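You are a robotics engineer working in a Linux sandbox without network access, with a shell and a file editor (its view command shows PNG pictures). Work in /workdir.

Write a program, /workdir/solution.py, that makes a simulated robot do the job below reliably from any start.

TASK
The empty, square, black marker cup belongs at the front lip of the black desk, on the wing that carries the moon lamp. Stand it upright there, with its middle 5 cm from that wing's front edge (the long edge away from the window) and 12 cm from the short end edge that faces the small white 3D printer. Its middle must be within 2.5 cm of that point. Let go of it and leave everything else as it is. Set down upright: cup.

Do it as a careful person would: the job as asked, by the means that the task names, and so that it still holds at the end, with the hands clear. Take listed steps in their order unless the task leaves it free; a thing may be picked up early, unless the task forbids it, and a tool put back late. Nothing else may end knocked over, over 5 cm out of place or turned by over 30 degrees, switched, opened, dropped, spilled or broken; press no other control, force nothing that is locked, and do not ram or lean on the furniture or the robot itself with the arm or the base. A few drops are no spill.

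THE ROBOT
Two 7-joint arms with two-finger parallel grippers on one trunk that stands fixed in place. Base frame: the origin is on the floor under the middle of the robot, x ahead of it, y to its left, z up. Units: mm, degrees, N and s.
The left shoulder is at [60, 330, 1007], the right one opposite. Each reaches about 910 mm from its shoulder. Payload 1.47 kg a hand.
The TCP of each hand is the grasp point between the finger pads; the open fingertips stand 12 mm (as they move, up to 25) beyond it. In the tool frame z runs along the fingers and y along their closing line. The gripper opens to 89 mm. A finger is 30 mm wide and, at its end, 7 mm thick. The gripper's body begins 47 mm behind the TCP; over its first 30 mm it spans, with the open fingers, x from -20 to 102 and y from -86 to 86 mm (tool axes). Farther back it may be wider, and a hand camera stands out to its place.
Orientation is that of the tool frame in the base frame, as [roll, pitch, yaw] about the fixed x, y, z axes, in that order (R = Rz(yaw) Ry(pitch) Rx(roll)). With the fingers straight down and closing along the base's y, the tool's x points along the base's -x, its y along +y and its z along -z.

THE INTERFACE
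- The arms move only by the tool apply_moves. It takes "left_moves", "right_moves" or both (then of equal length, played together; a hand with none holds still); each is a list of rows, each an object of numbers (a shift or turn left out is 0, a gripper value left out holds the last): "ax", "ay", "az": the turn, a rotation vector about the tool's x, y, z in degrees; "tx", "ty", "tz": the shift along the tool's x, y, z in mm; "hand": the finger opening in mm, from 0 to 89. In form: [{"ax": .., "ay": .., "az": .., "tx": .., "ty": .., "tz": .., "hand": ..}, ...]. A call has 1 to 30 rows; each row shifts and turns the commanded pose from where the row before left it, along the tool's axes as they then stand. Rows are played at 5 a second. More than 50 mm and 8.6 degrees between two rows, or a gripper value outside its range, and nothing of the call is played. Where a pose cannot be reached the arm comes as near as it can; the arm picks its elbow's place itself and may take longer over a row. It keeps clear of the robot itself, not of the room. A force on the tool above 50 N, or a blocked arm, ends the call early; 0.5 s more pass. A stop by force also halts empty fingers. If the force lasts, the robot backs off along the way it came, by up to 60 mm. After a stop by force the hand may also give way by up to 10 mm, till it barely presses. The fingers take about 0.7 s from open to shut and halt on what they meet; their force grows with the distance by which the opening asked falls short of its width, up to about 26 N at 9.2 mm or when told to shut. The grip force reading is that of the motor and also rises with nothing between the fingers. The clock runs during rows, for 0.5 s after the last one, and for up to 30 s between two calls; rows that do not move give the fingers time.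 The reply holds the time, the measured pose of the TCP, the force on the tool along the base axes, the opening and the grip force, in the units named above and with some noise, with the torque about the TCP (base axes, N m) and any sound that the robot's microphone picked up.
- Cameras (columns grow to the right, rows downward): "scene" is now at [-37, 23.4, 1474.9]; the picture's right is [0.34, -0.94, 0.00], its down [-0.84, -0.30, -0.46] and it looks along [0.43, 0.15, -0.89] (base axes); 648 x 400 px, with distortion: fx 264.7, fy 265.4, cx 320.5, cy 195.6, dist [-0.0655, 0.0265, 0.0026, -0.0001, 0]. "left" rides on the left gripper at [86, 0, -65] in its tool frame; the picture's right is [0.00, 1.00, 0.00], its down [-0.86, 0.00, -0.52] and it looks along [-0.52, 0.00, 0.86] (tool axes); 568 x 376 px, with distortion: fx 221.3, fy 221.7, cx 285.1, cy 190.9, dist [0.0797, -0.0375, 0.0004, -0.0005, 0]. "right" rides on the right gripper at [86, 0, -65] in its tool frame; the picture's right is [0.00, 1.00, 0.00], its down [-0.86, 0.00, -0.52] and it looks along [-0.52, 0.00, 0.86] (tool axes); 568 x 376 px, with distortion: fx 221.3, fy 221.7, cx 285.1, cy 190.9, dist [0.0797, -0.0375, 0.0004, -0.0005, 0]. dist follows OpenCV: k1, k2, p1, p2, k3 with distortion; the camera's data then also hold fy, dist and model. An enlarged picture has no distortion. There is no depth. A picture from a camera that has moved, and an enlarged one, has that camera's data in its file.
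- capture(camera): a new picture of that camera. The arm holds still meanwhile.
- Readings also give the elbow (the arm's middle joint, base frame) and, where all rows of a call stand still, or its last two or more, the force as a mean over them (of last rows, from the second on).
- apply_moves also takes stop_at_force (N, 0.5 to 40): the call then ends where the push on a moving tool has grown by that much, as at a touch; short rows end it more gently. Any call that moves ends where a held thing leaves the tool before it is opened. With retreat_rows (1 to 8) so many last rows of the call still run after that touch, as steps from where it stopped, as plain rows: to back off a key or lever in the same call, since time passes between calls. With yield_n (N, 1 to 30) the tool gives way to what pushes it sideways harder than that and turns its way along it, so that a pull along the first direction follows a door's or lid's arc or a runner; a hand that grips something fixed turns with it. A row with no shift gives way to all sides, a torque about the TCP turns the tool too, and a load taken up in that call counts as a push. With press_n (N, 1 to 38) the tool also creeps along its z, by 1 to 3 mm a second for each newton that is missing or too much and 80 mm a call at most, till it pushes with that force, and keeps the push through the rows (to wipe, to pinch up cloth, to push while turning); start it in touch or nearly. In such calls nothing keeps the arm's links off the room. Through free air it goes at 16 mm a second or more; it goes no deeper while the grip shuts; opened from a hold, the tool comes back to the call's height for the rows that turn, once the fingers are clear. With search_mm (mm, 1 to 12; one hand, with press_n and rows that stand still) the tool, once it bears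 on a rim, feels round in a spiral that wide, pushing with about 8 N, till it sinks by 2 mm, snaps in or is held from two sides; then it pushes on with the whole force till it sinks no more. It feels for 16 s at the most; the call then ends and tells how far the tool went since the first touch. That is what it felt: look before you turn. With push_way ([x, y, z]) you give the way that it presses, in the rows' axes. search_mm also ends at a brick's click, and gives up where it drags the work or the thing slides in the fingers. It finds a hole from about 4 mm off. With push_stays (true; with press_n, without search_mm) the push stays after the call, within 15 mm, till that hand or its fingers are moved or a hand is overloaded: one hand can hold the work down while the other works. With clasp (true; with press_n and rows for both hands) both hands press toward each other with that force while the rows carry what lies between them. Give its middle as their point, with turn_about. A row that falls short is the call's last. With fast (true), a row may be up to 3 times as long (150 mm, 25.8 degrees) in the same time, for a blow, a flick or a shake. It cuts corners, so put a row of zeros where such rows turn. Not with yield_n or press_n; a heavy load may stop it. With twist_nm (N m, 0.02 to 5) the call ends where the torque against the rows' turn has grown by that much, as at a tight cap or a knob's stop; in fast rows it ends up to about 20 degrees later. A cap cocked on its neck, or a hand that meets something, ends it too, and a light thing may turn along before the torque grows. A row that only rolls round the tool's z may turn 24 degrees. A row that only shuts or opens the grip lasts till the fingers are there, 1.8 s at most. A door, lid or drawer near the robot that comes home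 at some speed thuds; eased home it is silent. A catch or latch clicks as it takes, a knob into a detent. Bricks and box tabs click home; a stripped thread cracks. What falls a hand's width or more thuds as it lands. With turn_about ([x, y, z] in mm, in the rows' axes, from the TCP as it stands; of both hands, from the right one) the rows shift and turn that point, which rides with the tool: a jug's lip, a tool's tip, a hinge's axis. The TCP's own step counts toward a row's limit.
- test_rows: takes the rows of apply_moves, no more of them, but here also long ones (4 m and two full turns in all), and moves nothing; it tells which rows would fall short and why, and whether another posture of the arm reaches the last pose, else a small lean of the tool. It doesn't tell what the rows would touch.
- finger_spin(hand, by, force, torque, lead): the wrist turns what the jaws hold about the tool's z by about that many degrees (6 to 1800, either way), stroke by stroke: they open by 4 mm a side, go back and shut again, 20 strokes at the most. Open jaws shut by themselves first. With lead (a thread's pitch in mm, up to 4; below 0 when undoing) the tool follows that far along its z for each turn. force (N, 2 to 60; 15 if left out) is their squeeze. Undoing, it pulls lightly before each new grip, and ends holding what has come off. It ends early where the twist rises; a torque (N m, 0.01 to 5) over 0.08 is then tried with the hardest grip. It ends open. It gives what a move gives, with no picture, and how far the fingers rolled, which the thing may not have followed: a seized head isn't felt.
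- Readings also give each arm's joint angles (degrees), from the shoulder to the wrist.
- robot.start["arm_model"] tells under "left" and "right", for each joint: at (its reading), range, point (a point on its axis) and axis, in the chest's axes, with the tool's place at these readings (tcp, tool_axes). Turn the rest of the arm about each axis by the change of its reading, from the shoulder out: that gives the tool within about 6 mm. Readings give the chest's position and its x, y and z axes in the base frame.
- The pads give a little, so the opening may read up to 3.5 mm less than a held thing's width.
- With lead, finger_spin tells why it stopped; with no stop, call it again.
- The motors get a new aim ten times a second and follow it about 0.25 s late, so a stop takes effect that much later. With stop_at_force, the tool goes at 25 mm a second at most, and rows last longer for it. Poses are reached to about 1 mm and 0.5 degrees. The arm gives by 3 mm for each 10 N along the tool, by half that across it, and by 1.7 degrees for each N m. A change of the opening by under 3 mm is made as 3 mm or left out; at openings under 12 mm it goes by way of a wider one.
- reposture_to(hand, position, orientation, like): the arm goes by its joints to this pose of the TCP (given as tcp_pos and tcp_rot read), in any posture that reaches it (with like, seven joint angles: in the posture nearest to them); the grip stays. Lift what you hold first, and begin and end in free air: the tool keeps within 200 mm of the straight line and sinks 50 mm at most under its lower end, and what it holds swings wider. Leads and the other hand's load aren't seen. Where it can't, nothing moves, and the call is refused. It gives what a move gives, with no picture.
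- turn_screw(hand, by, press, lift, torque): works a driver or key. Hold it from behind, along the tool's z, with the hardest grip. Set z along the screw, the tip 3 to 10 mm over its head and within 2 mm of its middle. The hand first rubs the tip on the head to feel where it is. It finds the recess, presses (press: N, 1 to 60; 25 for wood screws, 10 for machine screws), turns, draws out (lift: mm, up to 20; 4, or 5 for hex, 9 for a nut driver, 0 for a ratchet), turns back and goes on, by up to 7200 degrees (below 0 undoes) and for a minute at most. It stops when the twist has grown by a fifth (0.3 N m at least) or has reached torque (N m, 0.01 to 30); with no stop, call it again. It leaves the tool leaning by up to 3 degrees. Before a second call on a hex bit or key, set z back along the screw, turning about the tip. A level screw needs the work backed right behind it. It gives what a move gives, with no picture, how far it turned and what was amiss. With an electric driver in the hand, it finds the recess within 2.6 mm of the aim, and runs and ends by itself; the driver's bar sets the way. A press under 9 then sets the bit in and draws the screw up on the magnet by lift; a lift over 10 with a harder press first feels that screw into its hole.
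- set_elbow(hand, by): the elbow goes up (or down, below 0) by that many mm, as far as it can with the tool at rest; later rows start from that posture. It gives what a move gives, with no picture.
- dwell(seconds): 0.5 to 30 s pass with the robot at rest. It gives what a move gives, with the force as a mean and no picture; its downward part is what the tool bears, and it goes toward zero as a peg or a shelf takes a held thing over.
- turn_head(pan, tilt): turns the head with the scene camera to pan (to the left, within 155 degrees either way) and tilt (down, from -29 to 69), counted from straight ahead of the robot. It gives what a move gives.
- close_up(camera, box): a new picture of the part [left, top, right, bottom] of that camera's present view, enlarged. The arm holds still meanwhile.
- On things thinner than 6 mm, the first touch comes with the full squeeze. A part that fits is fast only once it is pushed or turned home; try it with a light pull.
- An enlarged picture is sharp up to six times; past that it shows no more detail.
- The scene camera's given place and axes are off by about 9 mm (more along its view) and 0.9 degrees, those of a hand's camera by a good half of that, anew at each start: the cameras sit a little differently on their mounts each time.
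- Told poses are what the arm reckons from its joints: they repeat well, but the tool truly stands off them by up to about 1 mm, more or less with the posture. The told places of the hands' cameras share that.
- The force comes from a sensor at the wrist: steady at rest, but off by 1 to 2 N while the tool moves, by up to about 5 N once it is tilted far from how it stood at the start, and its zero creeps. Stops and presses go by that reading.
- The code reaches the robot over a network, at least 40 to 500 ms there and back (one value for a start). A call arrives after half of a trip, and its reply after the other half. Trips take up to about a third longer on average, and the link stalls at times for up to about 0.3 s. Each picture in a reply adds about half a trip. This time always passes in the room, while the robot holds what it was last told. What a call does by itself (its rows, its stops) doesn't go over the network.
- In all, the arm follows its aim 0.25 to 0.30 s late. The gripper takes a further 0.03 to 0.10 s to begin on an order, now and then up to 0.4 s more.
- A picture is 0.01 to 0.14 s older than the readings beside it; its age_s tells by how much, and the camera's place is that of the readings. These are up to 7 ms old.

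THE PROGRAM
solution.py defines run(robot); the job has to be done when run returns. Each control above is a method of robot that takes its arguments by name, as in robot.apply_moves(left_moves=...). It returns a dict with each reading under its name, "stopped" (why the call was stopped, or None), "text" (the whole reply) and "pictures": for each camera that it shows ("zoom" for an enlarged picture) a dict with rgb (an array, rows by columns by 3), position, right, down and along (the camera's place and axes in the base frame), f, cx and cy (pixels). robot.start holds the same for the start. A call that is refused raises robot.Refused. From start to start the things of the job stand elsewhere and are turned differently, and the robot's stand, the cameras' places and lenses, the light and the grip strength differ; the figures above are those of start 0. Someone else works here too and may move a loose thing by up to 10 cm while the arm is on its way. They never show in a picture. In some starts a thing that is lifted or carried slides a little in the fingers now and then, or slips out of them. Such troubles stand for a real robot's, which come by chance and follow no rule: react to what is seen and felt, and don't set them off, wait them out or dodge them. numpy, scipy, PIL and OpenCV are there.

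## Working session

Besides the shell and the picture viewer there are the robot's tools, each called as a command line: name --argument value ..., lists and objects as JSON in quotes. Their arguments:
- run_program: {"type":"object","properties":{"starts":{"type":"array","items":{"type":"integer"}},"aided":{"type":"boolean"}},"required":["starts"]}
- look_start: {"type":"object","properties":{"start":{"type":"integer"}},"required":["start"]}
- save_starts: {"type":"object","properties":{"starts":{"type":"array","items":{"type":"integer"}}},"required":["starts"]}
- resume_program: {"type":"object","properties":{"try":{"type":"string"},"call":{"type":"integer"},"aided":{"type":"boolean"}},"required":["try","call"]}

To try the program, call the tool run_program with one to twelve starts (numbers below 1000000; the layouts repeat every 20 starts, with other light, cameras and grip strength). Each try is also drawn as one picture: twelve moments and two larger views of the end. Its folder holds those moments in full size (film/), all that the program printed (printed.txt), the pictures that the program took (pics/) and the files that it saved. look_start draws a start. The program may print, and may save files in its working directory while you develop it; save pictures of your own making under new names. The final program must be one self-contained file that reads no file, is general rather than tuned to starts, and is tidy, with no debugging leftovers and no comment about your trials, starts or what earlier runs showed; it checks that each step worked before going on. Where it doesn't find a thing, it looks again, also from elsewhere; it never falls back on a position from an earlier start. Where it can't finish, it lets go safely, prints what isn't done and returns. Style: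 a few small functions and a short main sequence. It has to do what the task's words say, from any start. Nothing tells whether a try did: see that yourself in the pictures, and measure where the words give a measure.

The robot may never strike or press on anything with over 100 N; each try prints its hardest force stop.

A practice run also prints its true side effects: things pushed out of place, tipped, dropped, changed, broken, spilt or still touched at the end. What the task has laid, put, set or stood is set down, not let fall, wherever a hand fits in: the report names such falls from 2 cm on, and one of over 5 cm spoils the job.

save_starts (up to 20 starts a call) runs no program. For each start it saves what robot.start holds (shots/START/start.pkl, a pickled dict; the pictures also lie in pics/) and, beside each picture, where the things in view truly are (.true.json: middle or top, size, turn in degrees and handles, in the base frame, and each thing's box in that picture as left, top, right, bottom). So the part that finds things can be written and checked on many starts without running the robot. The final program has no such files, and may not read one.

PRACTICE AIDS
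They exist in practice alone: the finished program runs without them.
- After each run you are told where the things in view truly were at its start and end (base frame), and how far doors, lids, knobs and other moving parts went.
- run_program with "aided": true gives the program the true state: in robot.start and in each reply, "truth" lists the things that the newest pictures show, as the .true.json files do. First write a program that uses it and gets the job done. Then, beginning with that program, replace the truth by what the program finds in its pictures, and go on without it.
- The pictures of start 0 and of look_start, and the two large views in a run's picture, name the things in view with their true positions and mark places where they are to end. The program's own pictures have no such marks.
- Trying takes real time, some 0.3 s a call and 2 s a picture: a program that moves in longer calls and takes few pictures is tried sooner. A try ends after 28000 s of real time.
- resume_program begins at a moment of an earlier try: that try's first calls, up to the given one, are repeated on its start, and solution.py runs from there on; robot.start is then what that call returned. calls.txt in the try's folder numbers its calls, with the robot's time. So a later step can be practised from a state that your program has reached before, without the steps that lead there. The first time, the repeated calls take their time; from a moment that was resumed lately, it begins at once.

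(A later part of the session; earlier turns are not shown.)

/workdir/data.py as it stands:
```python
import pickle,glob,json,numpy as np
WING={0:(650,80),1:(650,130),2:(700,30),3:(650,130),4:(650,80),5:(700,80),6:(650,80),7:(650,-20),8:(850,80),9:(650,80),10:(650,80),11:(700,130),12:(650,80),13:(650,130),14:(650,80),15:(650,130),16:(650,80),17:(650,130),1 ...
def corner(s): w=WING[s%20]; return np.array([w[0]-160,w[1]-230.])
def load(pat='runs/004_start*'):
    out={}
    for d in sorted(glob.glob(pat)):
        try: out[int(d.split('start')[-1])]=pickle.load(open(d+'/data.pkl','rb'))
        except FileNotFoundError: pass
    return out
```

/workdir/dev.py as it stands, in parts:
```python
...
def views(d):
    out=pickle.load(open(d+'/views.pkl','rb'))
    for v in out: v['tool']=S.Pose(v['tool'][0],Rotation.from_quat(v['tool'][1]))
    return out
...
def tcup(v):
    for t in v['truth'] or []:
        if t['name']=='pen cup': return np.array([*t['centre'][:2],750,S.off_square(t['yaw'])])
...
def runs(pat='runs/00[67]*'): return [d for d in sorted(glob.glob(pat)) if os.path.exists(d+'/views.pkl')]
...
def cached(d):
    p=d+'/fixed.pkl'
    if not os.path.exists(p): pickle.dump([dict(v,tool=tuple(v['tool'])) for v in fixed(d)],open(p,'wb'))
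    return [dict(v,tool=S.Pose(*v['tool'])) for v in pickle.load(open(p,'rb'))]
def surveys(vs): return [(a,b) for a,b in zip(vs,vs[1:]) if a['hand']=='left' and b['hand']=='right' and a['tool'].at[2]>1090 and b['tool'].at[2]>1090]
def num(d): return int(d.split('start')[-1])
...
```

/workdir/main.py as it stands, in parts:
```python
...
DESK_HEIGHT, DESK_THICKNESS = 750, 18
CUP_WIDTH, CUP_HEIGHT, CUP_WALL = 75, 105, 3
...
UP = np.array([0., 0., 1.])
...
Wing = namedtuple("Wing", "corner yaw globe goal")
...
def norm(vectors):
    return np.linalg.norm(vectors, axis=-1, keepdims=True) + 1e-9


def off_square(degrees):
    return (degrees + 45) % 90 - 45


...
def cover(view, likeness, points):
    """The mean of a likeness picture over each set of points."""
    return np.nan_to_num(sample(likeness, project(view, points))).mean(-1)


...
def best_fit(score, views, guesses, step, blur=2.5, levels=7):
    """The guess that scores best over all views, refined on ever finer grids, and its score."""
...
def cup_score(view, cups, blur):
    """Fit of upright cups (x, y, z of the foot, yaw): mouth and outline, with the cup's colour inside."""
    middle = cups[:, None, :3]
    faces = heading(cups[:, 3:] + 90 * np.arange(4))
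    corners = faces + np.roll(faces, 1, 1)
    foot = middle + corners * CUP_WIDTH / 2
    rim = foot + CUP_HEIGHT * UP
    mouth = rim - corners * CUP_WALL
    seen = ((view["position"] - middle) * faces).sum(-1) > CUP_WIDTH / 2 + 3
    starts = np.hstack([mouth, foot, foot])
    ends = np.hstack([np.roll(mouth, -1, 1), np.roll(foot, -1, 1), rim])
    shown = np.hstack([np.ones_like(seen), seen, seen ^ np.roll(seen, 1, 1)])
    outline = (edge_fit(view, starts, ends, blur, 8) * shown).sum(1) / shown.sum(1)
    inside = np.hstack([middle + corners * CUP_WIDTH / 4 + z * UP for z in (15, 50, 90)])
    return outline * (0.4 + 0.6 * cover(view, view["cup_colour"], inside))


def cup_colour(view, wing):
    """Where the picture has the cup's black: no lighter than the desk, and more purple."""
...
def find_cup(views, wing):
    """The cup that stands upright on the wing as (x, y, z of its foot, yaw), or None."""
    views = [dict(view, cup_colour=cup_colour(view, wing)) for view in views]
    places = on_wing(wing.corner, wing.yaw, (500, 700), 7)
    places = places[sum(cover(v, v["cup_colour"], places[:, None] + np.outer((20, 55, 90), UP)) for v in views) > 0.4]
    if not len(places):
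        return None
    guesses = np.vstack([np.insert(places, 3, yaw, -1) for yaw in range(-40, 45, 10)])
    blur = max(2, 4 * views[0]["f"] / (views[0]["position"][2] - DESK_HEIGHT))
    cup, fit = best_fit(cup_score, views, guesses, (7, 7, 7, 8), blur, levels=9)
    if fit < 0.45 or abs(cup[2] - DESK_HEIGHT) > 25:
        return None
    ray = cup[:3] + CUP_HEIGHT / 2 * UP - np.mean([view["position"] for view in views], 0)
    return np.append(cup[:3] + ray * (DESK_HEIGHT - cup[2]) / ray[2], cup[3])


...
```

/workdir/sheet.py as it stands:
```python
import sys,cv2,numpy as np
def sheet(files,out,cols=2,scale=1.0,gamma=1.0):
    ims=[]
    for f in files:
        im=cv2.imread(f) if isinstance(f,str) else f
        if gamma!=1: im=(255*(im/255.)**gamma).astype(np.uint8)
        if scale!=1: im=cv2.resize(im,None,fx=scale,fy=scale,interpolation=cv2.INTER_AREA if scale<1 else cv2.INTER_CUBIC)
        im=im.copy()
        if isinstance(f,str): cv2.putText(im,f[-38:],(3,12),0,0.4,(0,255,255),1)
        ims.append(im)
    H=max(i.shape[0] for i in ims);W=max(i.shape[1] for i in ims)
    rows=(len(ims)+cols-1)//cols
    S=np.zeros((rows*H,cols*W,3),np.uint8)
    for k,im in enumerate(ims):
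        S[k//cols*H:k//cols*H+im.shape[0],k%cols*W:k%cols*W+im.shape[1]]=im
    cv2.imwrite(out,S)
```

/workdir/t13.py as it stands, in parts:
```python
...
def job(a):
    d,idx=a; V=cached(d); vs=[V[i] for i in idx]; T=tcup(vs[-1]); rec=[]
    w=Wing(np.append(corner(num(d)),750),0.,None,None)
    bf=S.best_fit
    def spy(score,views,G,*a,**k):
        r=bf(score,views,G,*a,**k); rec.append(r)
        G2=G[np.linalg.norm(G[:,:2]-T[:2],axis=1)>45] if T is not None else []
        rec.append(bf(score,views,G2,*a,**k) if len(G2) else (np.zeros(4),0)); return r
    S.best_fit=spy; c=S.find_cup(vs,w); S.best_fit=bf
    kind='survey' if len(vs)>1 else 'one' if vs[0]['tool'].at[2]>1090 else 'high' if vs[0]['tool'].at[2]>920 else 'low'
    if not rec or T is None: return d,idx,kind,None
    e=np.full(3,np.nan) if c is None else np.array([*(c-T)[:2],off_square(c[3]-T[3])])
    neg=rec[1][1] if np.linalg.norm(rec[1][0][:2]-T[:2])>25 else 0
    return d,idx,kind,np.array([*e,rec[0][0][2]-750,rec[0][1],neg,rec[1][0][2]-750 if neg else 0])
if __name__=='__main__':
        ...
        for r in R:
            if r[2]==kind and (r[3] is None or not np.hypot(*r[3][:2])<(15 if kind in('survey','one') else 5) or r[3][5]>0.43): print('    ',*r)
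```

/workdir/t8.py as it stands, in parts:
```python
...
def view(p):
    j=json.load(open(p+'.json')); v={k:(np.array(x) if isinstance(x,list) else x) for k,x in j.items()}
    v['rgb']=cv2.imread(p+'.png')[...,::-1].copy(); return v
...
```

View /workdir/pics/t.png

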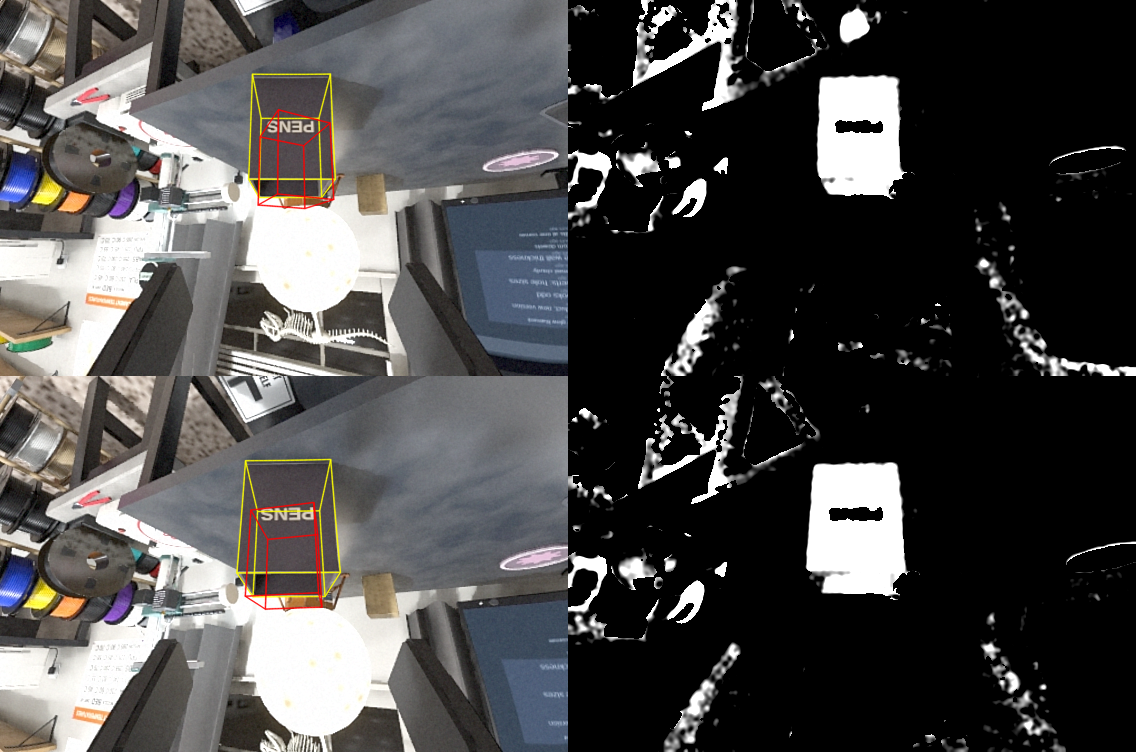

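```bash
cd /workdir && python3 - <<'E'
s=open('main.py').read()
s=s.replace('''with the cup's colour inside."""''','''the cup's colour inside and none before it."""''')
s=s.replace('''    inside = np.hstack([middle + corners * CUP_WIDTH / 4 + z * UP for z in (15, 50, 90)])
    return outline * (0.4 + 0.6 * cover(view, view["cup_colour"], inside))
''','''    inside = np.hstack([middle + corners * CUP_WIDTH / 4 + z * UP for z in (15, 50, 90)])
    before = middle[:, None] + faces[:, :, None] * (CUP_WIDTH / 2 + np.array([[12], [20], [28]]))
    spill = (cover(view, view["cup_colour"], before) * seen).max(1)
    return outline * (0.4 + 0.6 * cover(view, view["cup_colour"], inside)) * (1 - 0.5 * spill)
''')
open('main.py','w').write(s)
t=open('t13.py').read()
t=t.replace("V[:14]","V[:30]").replace("or r[3][5]>0.43","or r[3][5]>0.5 or r[3][-1]<1.1")
t=t.replace("rec.append(bf(score,views,G2,*a,**k) if len(G2) else (np.zeros(4),0)); return r","rec.append(bf(score,views,G2,*a,**k) if len(G2) else (np.zeros(4),0)); G1=G[np.linalg.norm(G[:,:2]-T[:2],axis=1)<20] if T is not None else []; rec.append(bf(score,views,G1,*a,levels=1)[1]/bf(score,views,G2,*a,levels=1)[1] if len(G1) and len(G2) else 9); return r")
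t=t.replace("rec[1][0][2]-750 if neg else 0])","rec[2]])").replace("negdz","coarse_ratio")
open('t13.py','w').write(t)
E
time OMP_NUM_THREADS=1 python3 t13.py 'runs/0[01][3678]*'
```

```text
ex ey eyaw dz fit neg coarse_ratio
survey 52 52
   [-8.85 -5.19 -8.16 -9.71  0.53  0.    1.51] 
   [2.96 5.48 4.77 2.61 0.71 0.34 2.72] 
   [-1.88 -1.11 -0.4  -3.85  0.61  0.05  2.17]
one 104 104
   [-10.2   -9.02  -8.03 -23.37   0.52   0.     1.19] 
   [7.83 5.7  5.45 5.75 0.73 0.61 2.93] 
   [-1.29 -1.29 -0.12 -8.87  0.65  0.18  1.89]
     runs/006_start48 [0] one [ -2.69  -0.07   1.97 -17.38   0.69   0.61   1.47]
     runs/006_start68 [0] one [  2.36  -1.04   0.68 -18.53   0.69   0.61   1.45]
     runs/006_start68 [3] one [  2.71  -2.03   1.98 -16.94   0.68   0.6    1.43]
     runs/007_start68 [3] one [  5.27  -0.99  -4.2  -17.85   0.69   0.56   1.58]
     runs/007_start88 [1] one [ -1.68  -6.36  -1.95 -10.46   0.65   0.52   1.59]
     runs/008_start68 [4] one [  1.17  -0.92  -0.53 -13.55   0.7    0.56   1.82]
high 71 68
   [-2.52 -3.29 -2.47 -8.18  0.6   0.    1.09] 
   [ 3.77  2.68  3.13 -1.45  0.76  0.57  3.11] 
   [ 0.44 -0.62 -0.28 -3.96  0.68  0.25  1.94]
     runs/013_start108 [7] high [ 2.84  2.16  0.18 -3.3   0.71  0.51  1.48]
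     runs/013_start62 [2] high [ 2.4  -4.79 -2.34 -3.67  0.71  0.39  1.37]
     runs/013_start62 [3] high [ 3.97 -4.1  -1.03 -1.4   0.68  0.37  1.66]
     runs/013_start62 [7] high [ 2.47 -2.73 -0.99 -1.92  0.7   0.51  1.15]
     runs/013_start62 [10] high [ 3.12 -2.11 -0.2  -2.18  0.67  0.57  1.14]
     runs/013_start62 [13] high [ 2.43 -2.33 -0.98 -1.95  0.68  0.51  1.15]
     runs/013_start62 [17] high [  nan   nan   nan 18.43  0.43  0.53  1.06]
     runs/013_start62 [23] high [-0.33 -1.06 -1.38 -1.63  0.66  0.48  1.09]
low 34 33
   [-2.61 -1.14 -1.54 -4.41  0.6   0.    1.25] 
   [3.78 1.73 1.74 0.81 0.77 0.46 3.06] 
   [-0.47 -0.09 -0.09 -2.68  0.7   0.2   2.07]
     runs/006_start48 [3] low [  nan   nan   nan -2.05  0.32  0.32  0.87]
real	3m24.318s
user	5m21.776s
sys	0m27.942s
```

```bash
cd /workdir && python3 - <<'E'
s=open('main.py').read()
s=s.replace('''    blur = max(2, 4 * views[0]["f"] / (views[0]["position"][2] - DESK_HEIGHT))
    cup, fit = best_fit(cup_score, views, guesses, (7, 7, 7, 8), blur, levels=9)
''','''    fits = [best_fit(cup_score, views, guesses, (7, 7, 7, 8), blur, levels=9) for blur in (2, 4)]
    cup, fit = max(fits, key=lambda fitted: fitted[1])
''')
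open('main.py','w').write(s)
E
cat > t18.py <<'E'
from dev import *
from multiprocessing import Pool
from main import *
import sys,time
def job(a):
    d,idx=a; V=cached(d); vs=[V[i] for i in idx]; T=tcup(vs[-1]); rec=[]
    w=Wing(np.append(corner(num(d)),750),0.,None,None); bf=S.best_fit
    def spy(*a,**k):
        r=bf(*a,**k); rec.append(r); return r
    S.best_fit=spy; t=time.process_time(); c=S.find_cup(vs,w); t=time.process_time()-t; S.best_fit=bf
    kind='survey' if len(vs)>1 else 'hover'
    if not rec or T is None: return d,idx,kind,None
    e=np.full(3,np.nan) if c is None else np.array([*(c-T)[:2],off_square(c[3]-T[3])])
    return d,idx,kind,np.array([*e,max(r[1] for r in rec),*[np.linalg.norm(r[0][:2]-T[:2])>25 for r in rec],t])
if __name__=='__main__':
    J=[]
    for d in runs(*sys.argv[1:]):
        V=cached(d)
        for a,b in surveys(V)[:3]:
            i=[k for k,v in enumerate(V) if v is a][0]; J+=[(d,[i,i+1])]
        J+=[(d,[i]) for i,v in enumerate(V[:32]) if v['tool'].at[2]<1090]
    with Pool(2) as p: R=p.map(job,J)
    np.set_printoptions(precision=2); print('ex ey eyaw fit lost(blur a) lost(blur b) t')
    for kind,lim in (('survey',12),('hover',5)):
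        A=np.array([r[3] for r in R if r[2]==kind and r[3] is not None]); ok=np.hypot(A[:,0],A[:,1])<lim
        print(kind,len(A),ok.sum()); print('  ',A[ok].min(0),'\n  ',A[ok].max(0),'\n  ',A[ok].mean(0))
        for r in R:
            if r[2]==kind and (r[3] is None or not np.hypot(*r[3][:2])<lim): print('    ',*r)
E
time OMP_NUM_THREADS=1 python3 t18.py 'runs/0[01][3678]*'
```

```text
ex ey eyaw fit lost(blur a) lost(blur b) t
survey 60 60
   [-8.88 -5.19 -8.03  0.51  0.    0.    1.67] 
   [4.25 5.48 4.77 0.71 0.   0.   2.25] 
   [-1.72 -0.98 -0.42  0.61  0.    0.    1.87]
hover 106 103
   [-2.82 -3.31 -1.98  0.6   0.    0.    0.8 ] 
   [3.93 2.61 2.69 0.77 0.   0.   1.07] 
   [-0.   -0.44 -0.2   0.69  0.    0.    0.9 ]
     runs/006_start48 [3] hover [ nan  nan  nan 0.32 1.   1.   0.89]
     runs/013_start62 [2] hover [ 2.19 -4.88 -2.2   0.71  0.    0.    0.93]
     runs/013_start62 [3] hover [ 4.73 -4.67 -1.01  0.68  0.    0.    1.05]
real	1m47.966s
user	3m14.427s
sys	0m14.409s
```

```bash
cd /workdir && wc -l main.py && cat main.py | sed -n 1,330p
```

```text
477 main.py
"""Stand the black marker cup at the front lip of the desk wing with the moon lamp.

Things are found by fitting their outlines to the hand cameras' pictures.
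Places are in the base frame, in mm; angles are in degrees.
"""
from collections import namedtuple
from itertools import product

import cv2
import numpy as np
from scipy.spatial.transform import Rotation

FROM_FRONT, FROM_END = 50, 120      # the cup's place, from the wing's two edges
NEAR_ENOUGH = 12
GOES = 8
DESK_HEIGHT, DESK_THICKNESS = 750, 18
CUP_WIDTH, CUP_HEIGHT, CUP_WALL = 75, 105, 3
GLOBE_RADIUS, GLOBE_HEIGHT = 108, 178

OPEN = 89
FINGER_EDGES = np.array([[(-15, 0, -25), (-15, 0, 12)], [(-15, 0, 12), (15, 0, 12)], [(15, 0, 12), (15, 7, 12)],
                         [(15, 7, 12), (15, 7, -8)], [(15, 0, 12), (15, 0, -20)]])
FINGER_SPOTS = np.array([(-12, 0, -20), (-12, 0, -10), (-12, 0, 0), (-12, 0, 9), (0, 0, 9), (12, 1, 9), (15, 4, 0)])
HAND_BOXES = np.array([[(-15, -55, -47), (15, 55, 25)], [(-45, -88, -300), (110, 88, -47)]])
GRIP_DEPTH = 24                     # of the TCP under the rim
GRIPS = [(20, 6), (30, 6), (38, 6), (38, 24), (45, 24), (52, 24)]   # tilt, and the TCP short of the cup's middle
HIGH, LOW, LIFT = 110, 55, 18       # heights over the grip: two to look from, one to carry at
SPARE_REACH = 25
TOUCH = 4                           # N
TRAVEL_HEIGHT = 1110
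SIDE = {"left": 1, "right": -1}
REST = (370, 0, 10)                 # x, y and tilt of the pair of hands
LOOKOUTS = [(450, 0, 16), (560, -40, 8), (380, 80, 4), (480, 120, 12)]
UP = np.array([0., 0., 1.])

Pose = namedtuple("Pose", "at turn")
Wing = namedtuple("Wing", "corner yaw globe goal")
Grasp = namedtuple("Grasp", "hand yaw tilt setback")


class GiveUp(Exception):
    """The job cannot be finished; the text tells why."""


# ---------------------------------------------------------------- geometry

def heading(degrees):
    angle = np.radians(degrees)
    return np.stack([np.cos(angle), np.sin(angle), np.zeros_like(angle)], -1)


def norm(vectors):
    return np.linalg.norm(vectors, axis=-1, keepdims=True) + 1e-9


def off_square(degrees):
    return (degrees + 45) % 90 - 45


def pointing(yaw, tilt):
    """The tool with its fingers down, swung forward by tilt, facing along yaw."""
    return Rotation.from_euler("yz", [180 - tilt, yaw], degrees=True)


def raised(pose, by):
    return Pose(pose.at + by * UP, pose.turn)


def drawn_back(pose, by):
    """The pose drawn back along its fingers till it stands so much higher."""
    fingers = pose.turn.apply(UP)
    return Pose(pose.at + by * fingers / fingers[2], pose.turn)


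def steps(start, route, step, swing=7):
    """Poses from start along the route, at most step mm and swing degrees apart."""
    poses = [start]
    for end in route:
        at, turn = poses[-1]
        spin = (turn.inv() * end.turn).as_rotvec()
        count = int(max(np.linalg.norm(end.at - at) / step, np.degrees(np.linalg.norm(spin)) / swing)) + 1
        poses += [Pose(at + (end.at - at) * k, turn * Rotation.from_rotvec(spin * k))
                  for k in np.arange(1, count + 1) / count]
    return poses


def as_rows(poses):
    rows = []
    for a, b in zip(poses, poses[1:]):
        values = [*a.turn.inv().apply(b.at - a.at), *(a.turn.inv() * b.turn).as_rotvec(degrees=True)]
        rows.append(dict(zip(("tx", "ty", "tz", "ax", "ay", "az"), map(float, values))))
    return rows


# ---------------------------------------------------------------- fitting outlines to pictures

def project(view, points):
    rays = points - view["position"]
    depth = np.maximum(rays @ view["along"], 1)
    x, y = rays @ view["right"] / depth, rays @ view["down"] / depth
    k1, k2, p1, p2, k3 = view.get("dist", np.zeros(5))
    r2 = np.minimum(x * x + y * y, 3)
    gain = 1 + r2 * (k1 + r2 * (k2 + r2 * k3))
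    u = view["f"] * (x * gain + 2 * p1 * x * y + p2 * (r2 + 2 * x * x))
    v = view.get("fy", view["f"]) * (y * gain + 2 * p2 * x * y + p1 * (r2 + 2 * y * y))
    return np.stack([u + view["cx"], v + view["cy"]], -1).astype(np.float32)


def sample(image, pixels):
    """The image's values at these pixels; NaN outside it."""
    count = pixels.size // 2
    block = np.resize(pixels, (count // 1024 + 1, 1024, 2))
    values = cv2.remap(image.astype(np.float32), block, None, cv2.INTER_LINEAR, borderValue=(np.nan,) * 4)
    return values.reshape(-1, *image.shape[2:])[:count].reshape(pixels.shape[:-1] + image.shape[2:])


def tones(view, blur):
    """Brightness, redness and blueness: on a log scale and about the picture's median, to suit any light."""
    red, green, blue = cv2.split(np.log(cv2.GaussianBlur(view["rgb"].astype(np.float32), (0, 0), blur) + 12))
    image = cv2.merge([(red + green + blue) / 3, 2 * (red - green), 2 * (blue - green)])
    return image - np.median(image[::6, ::6], (0, 1))


def cover(view, likeness, points):
    """The mean of a likeness picture over each set of points."""
    return np.nan_to_num(sample(likeness, project(view, points))).mean(-1)


def edge_fit(view, starts, ends, blur, count=6):
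    """How clearly each straight edge shows in the picture, from 0 to 1."""
    image = tones(view, blur)
    share = np.linspace(0.12, 0.88, count)[:, None]
    pixels = project(view, starts[..., None, :] * (1 - share) + ends[..., None, :] * share)
    along = pixels[..., -1:, :] - pixels[..., :1, :]
    along *= (blur + 0.3) / norm(along)
    across = along[..., ::-1] * np.float32([1, -1])
    step = norm((sample(image, pixels + across) - sample(image, pixels - across)).mean(-2))
    clutter = norm(sample(image, pixels + along) - sample(image, pixels - along)).mean(-2)
    return np.nan_to_num(step / (step + clutter + 0.1))[..., 0]


def grid(middle, span, step):
    axes = [m + d * np.arange(-(s // d), s // d + 1) for m, s, d in zip(middle, span, step)]
    return np.stack(np.meshgrid(*axes, indexing="ij"), -1).reshape(-1, len(axes))


def best_fit(score, views, guesses, step, blur=2.5, levels=7):
    """The guess that scores best over all views, refined on ever finer grids, and its score."""
    step = np.array(step, float)
    for _ in range(levels):
        parts = np.array_split(guesses, len(guesses) // 8000 + 1)
        scores = np.concatenate([np.mean([score(v, part, blur) for v in views], 0) for part in parts])
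        best = guesses[scores.argmax()]
        step, blur = 0.65 * step, max(0.8, 0.75 * blur)
        guesses = grid(best, 3.5 * step, step)
    return best, scores.max()


# ---------------------------------------------------------------- the things

def fingers_score(view, errors, blur):
    """Fit of both fingers, if the camera sat off its told place by these errors: their edges, dark grey inside."""
    def on_fingers(points):
        finger = points.reshape(-1, 3) + [0, view["gap"] / 2, 0]
        both = np.array([finger, finger * [1, -1, 1]]) - errors[:, None, None]
        return view["tool"].at + both @ view["tool"].turn.as_matrix().T

    light, red, blue = cv2.split(tones(view, 1))
    dark_grey = np.exp(-((red - 0.08) ** 2 + (blue + 0.1) ** 2) / 0.16) / (1 + np.exp(6 * (light - 0.4)))
    edges = edge_fit(view, on_fingers(FINGER_EDGES[:, 0]), on_fingers(FINGER_EDGES[:, 1]), blur).mean(2)
    return np.sqrt((edges * cover(view, dark_grey, on_fingers(FINGER_SPOTS)) ** 2).prod(1))


def mount_error(views):
    """How far a hand's camera sits off its told place (tool axes), going by the fingers in its pictures."""
    return best_fit(fingers_score, views, grid((0, 0, 0), (20, 16, 24), (2, 2, 2)), (2, 2, 2))[0]


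def desk_colour(view):
    """Where the picture is plain and dark, as the desk's top is."""
    light = tones(view, 1)[..., 0]
    rough = cv2.GaussianBlur(np.hypot(*np.gradient(light)), (0, 0), 2)
    return np.exp(-(rough / 0.06) ** 2) / (1 + np.exp(8 * (light - 0.4)))


def desk_edge_score(view, corners, blur, run, inward, length):
    """Fit of a desk edge that runs from each corner (x, y, yaw): sharp lines, desk inside and none outside."""
    run, inward = heading(corners[:, None, 2] + run), heading(corners[:, None, 2] + inward)
    top = np.insert(corners[:, None, :2], 2, DESK_HEIGHT, -1) + run * np.arange(0, length + 1, 50)[:, None]
    face_shows = ((view["position"] - top) * inward).sum(-1, keepdims=True) < 0
    lines = np.stack([top, top - face_shows * DESK_THICKNESS * UP])
    sharp = edge_fit(view, lines[:, :, :-1], lines[:, :, 1:], blur).mean(0)
    middles = (top[:, :-1] + 25 * run)[:, :, None]
    inside = cover(view, view["desk_colour"], middles + inward[:, None] * [[20], [40], [60]])
    outside = cover(view, view["desk_colour"], middles - inward[:, None] * [[25], [55], [85], [115], [145]])
    return (sharp * inside).mean(1) * (1 - outside.mean(1))


def front_score(view, corners, blur):
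    return desk_edge_score(view, corners, blur, run=90, inward=0, length=650)


def corner_score(view, corners, blur):
    end = desk_edge_score(view, corners, blur, run=0, inward=90, length=450)
    return np.sqrt(front_score(view, corners, blur) * end)


def globe_score(view, places, blur):
    """Fit of the moon lamp's globe at places (x, y): its lower outline, bright against the desk."""
    middle = np.insert(places, 2, DESK_HEIGHT + GLOBE_HEIGHT, -1)
    distance = norm(middle - view["position"])
    ray = (middle - view["position"]) / distance
    side = np.cross(ray, UP) / norm(np.cross(ray, UP))
    radius = GLOBE_RADIUS / np.sqrt(np.maximum(1 - (GLOBE_RADIUS / distance) ** 2, 0.1))
    arc = heading(np.arange(0, 181, 15)) @ np.stack([side, np.cross(ray, side), ray], 1) * radius[:, None]
    outline = middle[:, None] + arc
    bright = tones(view, 2)[..., 0] > 0.45
    inside = cover(view, bright, middle[:, None, None] + arc[:, 1:, None] * [[0.5], [0.85]])
    outside = cover(view, bright, middle[:, None, None] + arc[:, 1:, None] * 1.2)
    return (edge_fit(view, outline[:, :-1], outline[:, 1:], blur, 3) * inside * (1 - outside)).mean(1)


def on_wing(corner, yaw, span, step):
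    """Points spread over the wing's top, so far from its front edge and from its end."""
    flat = grid(np.divide(span, 2), np.divide(span, 2), (step, step))
    return corner + flat @ heading(np.array([yaw, yaw + 90]))


def find_wing(views):
    """The wing's corner, its lamp and the cup's place on it, or None."""
    views = [dict(view, desk_colour=desk_colour(view)) for view in views]
    fronts = grid((620, -150, 0), (320, 0, 30), (6, 1, 1.5))
    front, front_fit = best_fit(front_score, views, fronts, (6, 6, 1.5), levels=1)
    corners = front + np.arange(-350, 450, 4)[:, None] * heading(front[2] + 90)
    rough, corner_fit = best_fit(corner_score, views, corners, (8, 8, 1.5), levels=2)
    nearby = grid(rough, (15, 15, 2), (3, 3, 1))
    x, y, yaw = np.mean([best_fit(corner_score, [view], nearby, (3, 3, 1), 1.5, 4)[0] for view in views], 0)
    corner = np.array([x, y, DESK_HEIGHT])
    globe, globe_fit = best_fit(globe_score, views, on_wing(corner, yaw, (600, 600), 8)[:, :2], (8, 8))
    if min(front_fit, corner_fit, globe_fit) < 0.21:
        return None
    goal = corner + FROM_FRONT * heading(yaw) + FROM_END * heading(yaw + 90)
    return Wing(corner, yaw, np.append(globe, DESK_HEIGHT + GLOBE_HEIGHT), goal)


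def cup_score(view, cups, blur):
    """Fit of upright cups (x, y, z of the foot, yaw): mouth and outline, the cup's colour inside and none before it."""
    middle = cups[:, None, :3]
    faces = heading(cups[:, 3:] + 90 * np.arange(4))
    corners = faces + np.roll(faces, 1, 1)
    foot = middle + corners * CUP_WIDTH / 2
    rim = foot + CUP_HEIGHT * UP
    mouth = rim - corners * CUP_WALL
    seen = ((view["position"] - middle) * faces).sum(-1) > CUP_WIDTH / 2 + 3
    starts = np.hstack([mouth, foot, foot])
    ends = np.hstack([np.roll(mouth, -1, 1), np.roll(foot, -1, 1), rim])
    shown = np.hstack([np.ones_like(seen), seen, seen ^ np.roll(seen, 1, 1)])
    outline = (edge_fit(view, starts, ends, blur, 8) * shown).sum(1) / shown.sum(1)
    inside = np.hstack([middle + corners * CUP_WIDTH / 4 + z * UP for z in (15, 50, 90)])
    before = middle[:, None] + faces[:, :, None] * (CUP_WIDTH / 2 + np.array([[12], [20], [28]]))
    spill = (cover(view, view["cup_colour"], before) * seen).max(1)
    return outline * (0.4 + 0.6 * cover(view, view["cup_colour"], inside)) * (1 - 0.5 * spill)


def cup_colour(view, wing):
    """Where the picture has the cup's black: no lighter than the desk, and more purple."""
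    image = tones(view, 2)
    desk = np.nanmedian(sample(image, project(view, on_wing(wing.corner, wing.yaw, (450, 450), 10))), 0)
    light, red, blue = cv2.split(image - desk)
    return np.clip((red + blue / 3 - 0.03) / 0.08, 0, 1) * (light < 0.2) * (blue > -0.25)


def find_cup(views, wing):
    """The cup that stands upright on the wing as (x, y, z of its foot, yaw), or None."""
    views = [dict(view, cup_colour=cup_colour(view, wing)) for view in views]
    places = on_wing(wing.corner, wing.yaw, (500, 700), 7)
    places = places[sum(cover(v, v["cup_colour"], places[:, None] + np.outer((20, 55, 90), UP)) for v in views) > 0.4]
    if not len(places):
        return None
    guesses = np.vstack([np.insert(places, 3, yaw, -1) for yaw in range(-40, 45, 10)])
    fits = [best_fit(cup_score, views, guesses, (7, 7, 7, 8), blur, levels=9) for blur in (2, 4)]
    cup, fit = max(fits, key=lambda fitted: fitted[1])
    if fit < 0.45 or abs(cup[2] - DESK_HEIGHT) > 25:
        return None
    ray = cup[:3] + CUP_HEIGHT / 2 * UP - np.mean([view["position"] for view in views], 0)
    return np.append(cup[:3] + ray * (DESK_HEIGHT - cup[2]) / ray[2], cup[3])


# ---------------------------------------------------------------- the robot

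class Rig:
    """The robot with its latest readings and the pictures that its hands have taken."""

    def __init__(self, robot):
        self.robot, self.now = robot, robot.start
        self.views = {hand: [] for hand in SIDE}
        for hand in SIDE:
            if hand in robot.start["pictures"]:
                self.keep(hand, robot.start["pictures"][hand])

    def pose(self, hand):
        turn = Rotation.from_euler("xyz", self.now[hand + "_tcp_rot"], degrees=True)
        return Pose(np.array(self.now[hand + "_tcp_pos"], float), turn)

    def gap(self, hand):
        return self.now[hand + "_finger_gap"]

    def holds_cup(self, hand):
        return abs(self.gap(hand) - CUP_WIDTH) < 4 and self.now[hand + "_finger_force"] > 8

    def keep(self, hand, picture):
        self.views[hand].append(dict(picture, tool=self.pose(hand), gap=self.gap(hand)))

    def look(self, hand):
        """A new picture from the open hand, with its camera's place put right."""
        self.now = self.robot.dwell(seconds=0.5)
        self.keep(hand, self.robot.capture(camera=hand)["pictures"][hand])
        view = self.views[hand][-1]
        error = view["tool"].turn.apply(mount_error(self.views[hand][-6:]))
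        return dict(view, position=view["position"] + error)

    def reaches(self, hand, route):
        rows = as_rows(steps(self.pose(hand), route, 200, 45))
        return "fall short" not in self.robot.test_rows(**{hand + "_moves": rows})["text"]

    def move(self, hand, *route, step=35, **options):
        """Go along the route; tells whether the hand got to its end."""
        rows = as_rows(steps(self.pose(hand), route, step))
        for first in range(0, len(rows), 30):
            self.now = self.robot.apply_moves(**{hand + "_moves": rows[first:first + 30]}, **options)
```

```bash
cd /workdir && sed -n 330,900p main.py
```

```text
            self.now = self.robot.apply_moves(**{hand + "_moves": rows[first:first + 30]}, **options)
            if self.now["stopped"]:
                return False
        return np.linalg.norm(self.pose(hand).at - route[-1].at) < 6

    def grip(self, hand, opening):
        self.now = self.robot.apply_moves(**{hand + "_moves": [{"hand": opening}, {}, {}]})

    def station(self, x, y, tilt, apart):
        """Both hands go side by side, high over everything on the desk; the lower one first."""
        for hand in sorted(SIDE, key=lambda hand: self.pose(hand).at[2]):
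            self.move(hand, Pose(np.array([x, y + SIDE[hand] * apart / 2, TRAVEL_HEIGHT]), pointing(0, tilt)))


# ---------------------------------------------------------------- the steps of the job

def survey(rig):
    """Look the wing over with both hands, from one lookout after another; gives the wing and the cup."""
    wing = None
    for lookout in LOOKOUTS:
        rig.station(*lookout, apart=340)
        views = [rig.look(hand) for hand in SIDE]
        wing = wing or find_wing(views)
        for chosen in [views, views[:1], views[1:]] if wing else []:
            cup = find_cup(chosen, wing)
            if cup is not None:
                return wing, cup
    raise GiveUp("no upright cup is seen on the wing" if wing else "the wing with the moon lamp is not seen")


def grip_pose(foot, grasp):
    at = foot[:3] + (CUP_HEIGHT - GRIP_DEPTH) * UP - grasp.setback * heading(grasp.yaw)
    return Pose(at, pointing(grasp.yaw, grasp.tilt))


def hover_pose(cup, grasp, height):
    """Where to look into the cup from; tilting lowers the camera by 2 mm a degree, which is made up for."""
    return drawn_back(grip_pose(cup, grasp), height + 2 * (grasp.tilt - 20))


def carry_route(wing, cup, grasp):
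    """Just over the desk: forward, away from the lamp, then along the front edge and square to it."""
    foot, back = cup[:3], heading(wing.yaw)
    bend = foot - back * max(0, (foot - wing.goal) @ back - 25)
    poses = grip_pose(foot, grasp), grip_pose(bend, grasp), grip_pose(wing.goal, grasp._replace(yaw=wing.yaw))
    return [raised(pose, LIFT) for pose in poses]


def lamp_clearance(wing, poses):
    globe = np.array([pose.turn.inv().apply(wing.globe - pose.at) for pose in poses])[:, None]
    return norm(globe - np.clip(globe, HAND_BOXES[:, 0], HAND_BOXES[:, 1])).min() - GLOBE_RADIUS


def choose_grasp(rig, wing, cup, hands, tried):
    """The plainest grip on two opposite walls whose whole way is in reach and clear of the lamp, or None.

    A hand and tilt that have been tried in vain count as less plain.
    """
    options = []
    for hand, quarter, (tilt, setback), spare in product(hands, (-90, 0, 90), GRIPS, (SPARE_REACH, 0)):
        grasp = Grasp(hand, off_square(cup[3]) + quarter, tilt, setback)
        grip, carry = grip_pose(cup, grasp), carry_route(wing, cup, grasp)
        route = [hover_pose(cup, grasp, HIGH), grip, *carry, raised(carry[-1], -2 * LIFT)]
        room = lamp_clearance(wing, steps(rig.pose(hand), route, 20))
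        if abs(grasp.yaw) < 75 and room > 3:
            effort = tilt + setback - spare + 0.3 * abs(grasp.yaw - 20 * SIDE[hand]) + 2 * max(0, 25 - room)
            beyond = grip_pose(cup, grasp._replace(setback=setback - spare))
            options.append((effort + 12 * tried.count((hand, tilt)), grasp, [*route, beyond]))
    options.sort(key=lambda option: option[0])
    return next((grasp for _, grasp, route in options if rig.reaches(grasp.hand, route)), None)


def line_up(rig, wing, cup, grasp, tried):
    """Close in over the cup, following it, till a last look from just above shows it where it is aimed at."""
    hand, height = grasp.hand, HIGH
    for _ in range(8):
        if not rig.move(hand, hover_pose(cup, grasp, height)):
            return None
        seen = find_cup([rig.look(hand)], wing)
        if seen is None:
            return None
        shift, twist = np.linalg.norm(seen[:2] - cup[:2]), off_square(seen[3] - grasp.yaw)
        cup, grasp = seen, grasp._replace(yaw=grasp.yaw + twist)
        if height == LOW and shift < 3 and abs(twist) < 3:
            return cup, grasp
        if shift > 15 or abs(twist) > 10:
            rig.move(hand, drawn_back(rig.pose(hand), HIGH - height))
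            height, grasp = HIGH, choose_grasp(rig, wing, cup, [hand], tried)
            if grasp is None:
                return None
        else:
            height = LOW
    return None


def pick_and_carry(rig, wing, cup, grasp):
    """Grip the cup and bring it over its place; stops short where it is missed or lost."""
    hand = grasp.hand
    if not rig.move(hand, grip_pose(cup, grasp), step=10, stop_at_force=TOUCH):
        return
    rig.grip(hand, 0)
    for pose in carry_route(wing, cup, grasp):
        if not (rig.holds_cup(hand) and rig.move(hand, pose, step=12, stop_at_force=TOUCH)):
            return


def let_go(rig, hand):
    """Lower a held cup till it bears on the desk, open the fingers and rise clear."""
    if rig.holds_cup(hand):
        rig.move(hand, raised(rig.pose(hand), -2 * LIFT), step=4, stop_at_force=TOUCH)
    if rig.gap(hand) < OPEN - 3:
        rig.grip(hand, OPEN)
    rise = min(HIGH, TRAVEL_HEIGHT - rig.pose(hand).at[2])
    if rise > 10:
        rig.move(hand, drawn_back(rig.pose(hand), rise), step=20)


def move_cup(rig, wing, cup, tried):
    """One go at bringing the cup to its place."""
    rig.station(*REST, apart=640)
    grasp = choose_grasp(rig, wing, cup, SIDE, tried)
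    if grasp is None:
        raise GiveUp("no grip on the cup is in reach and clear of the lamp")
    aim = line_up(rig, wing, cup, grasp, tried)
    tried.append((grasp.hand, grasp.tilt))
    if aim:
        pick_and_carry(rig, wing, *aim)
    let_go(rig, grasp.hand)


def run(robot):
    rig, tried = Rig(robot), []
    try:
        for hand in SIDE:
            let_go(rig, hand)
        while True:
            wing, cup = survey(rig)
            miss = np.linalg.norm(cup[:2] - wing.goal[:2])
            if miss < NEAR_ENOUGH:
                print(f"Done: the cup stands upright, {miss:.0f} mm from its place.")
                return
            if len(tried) == GOES:
                raise GiveUp(f"the cup still stands {miss:.0f} mm from its place")
            move_cup(rig, wing, cup, tried)
    except (GiveUp, robot.Refused) as reason:
        for hand in SIDE:
            let_go(rig, hand)
        print(f"Not done: {reason}.")
```

```bash
cd /workdir && cp main.py solution.py && awk 'length>120' solution.py | wc -l && python -c "import ast;ast.parse(open('solution.py').read())" && md5sum solution.py
```

```text
0
7dd55d54401c0f9f0e1600176cc4c41a  solution.py
```

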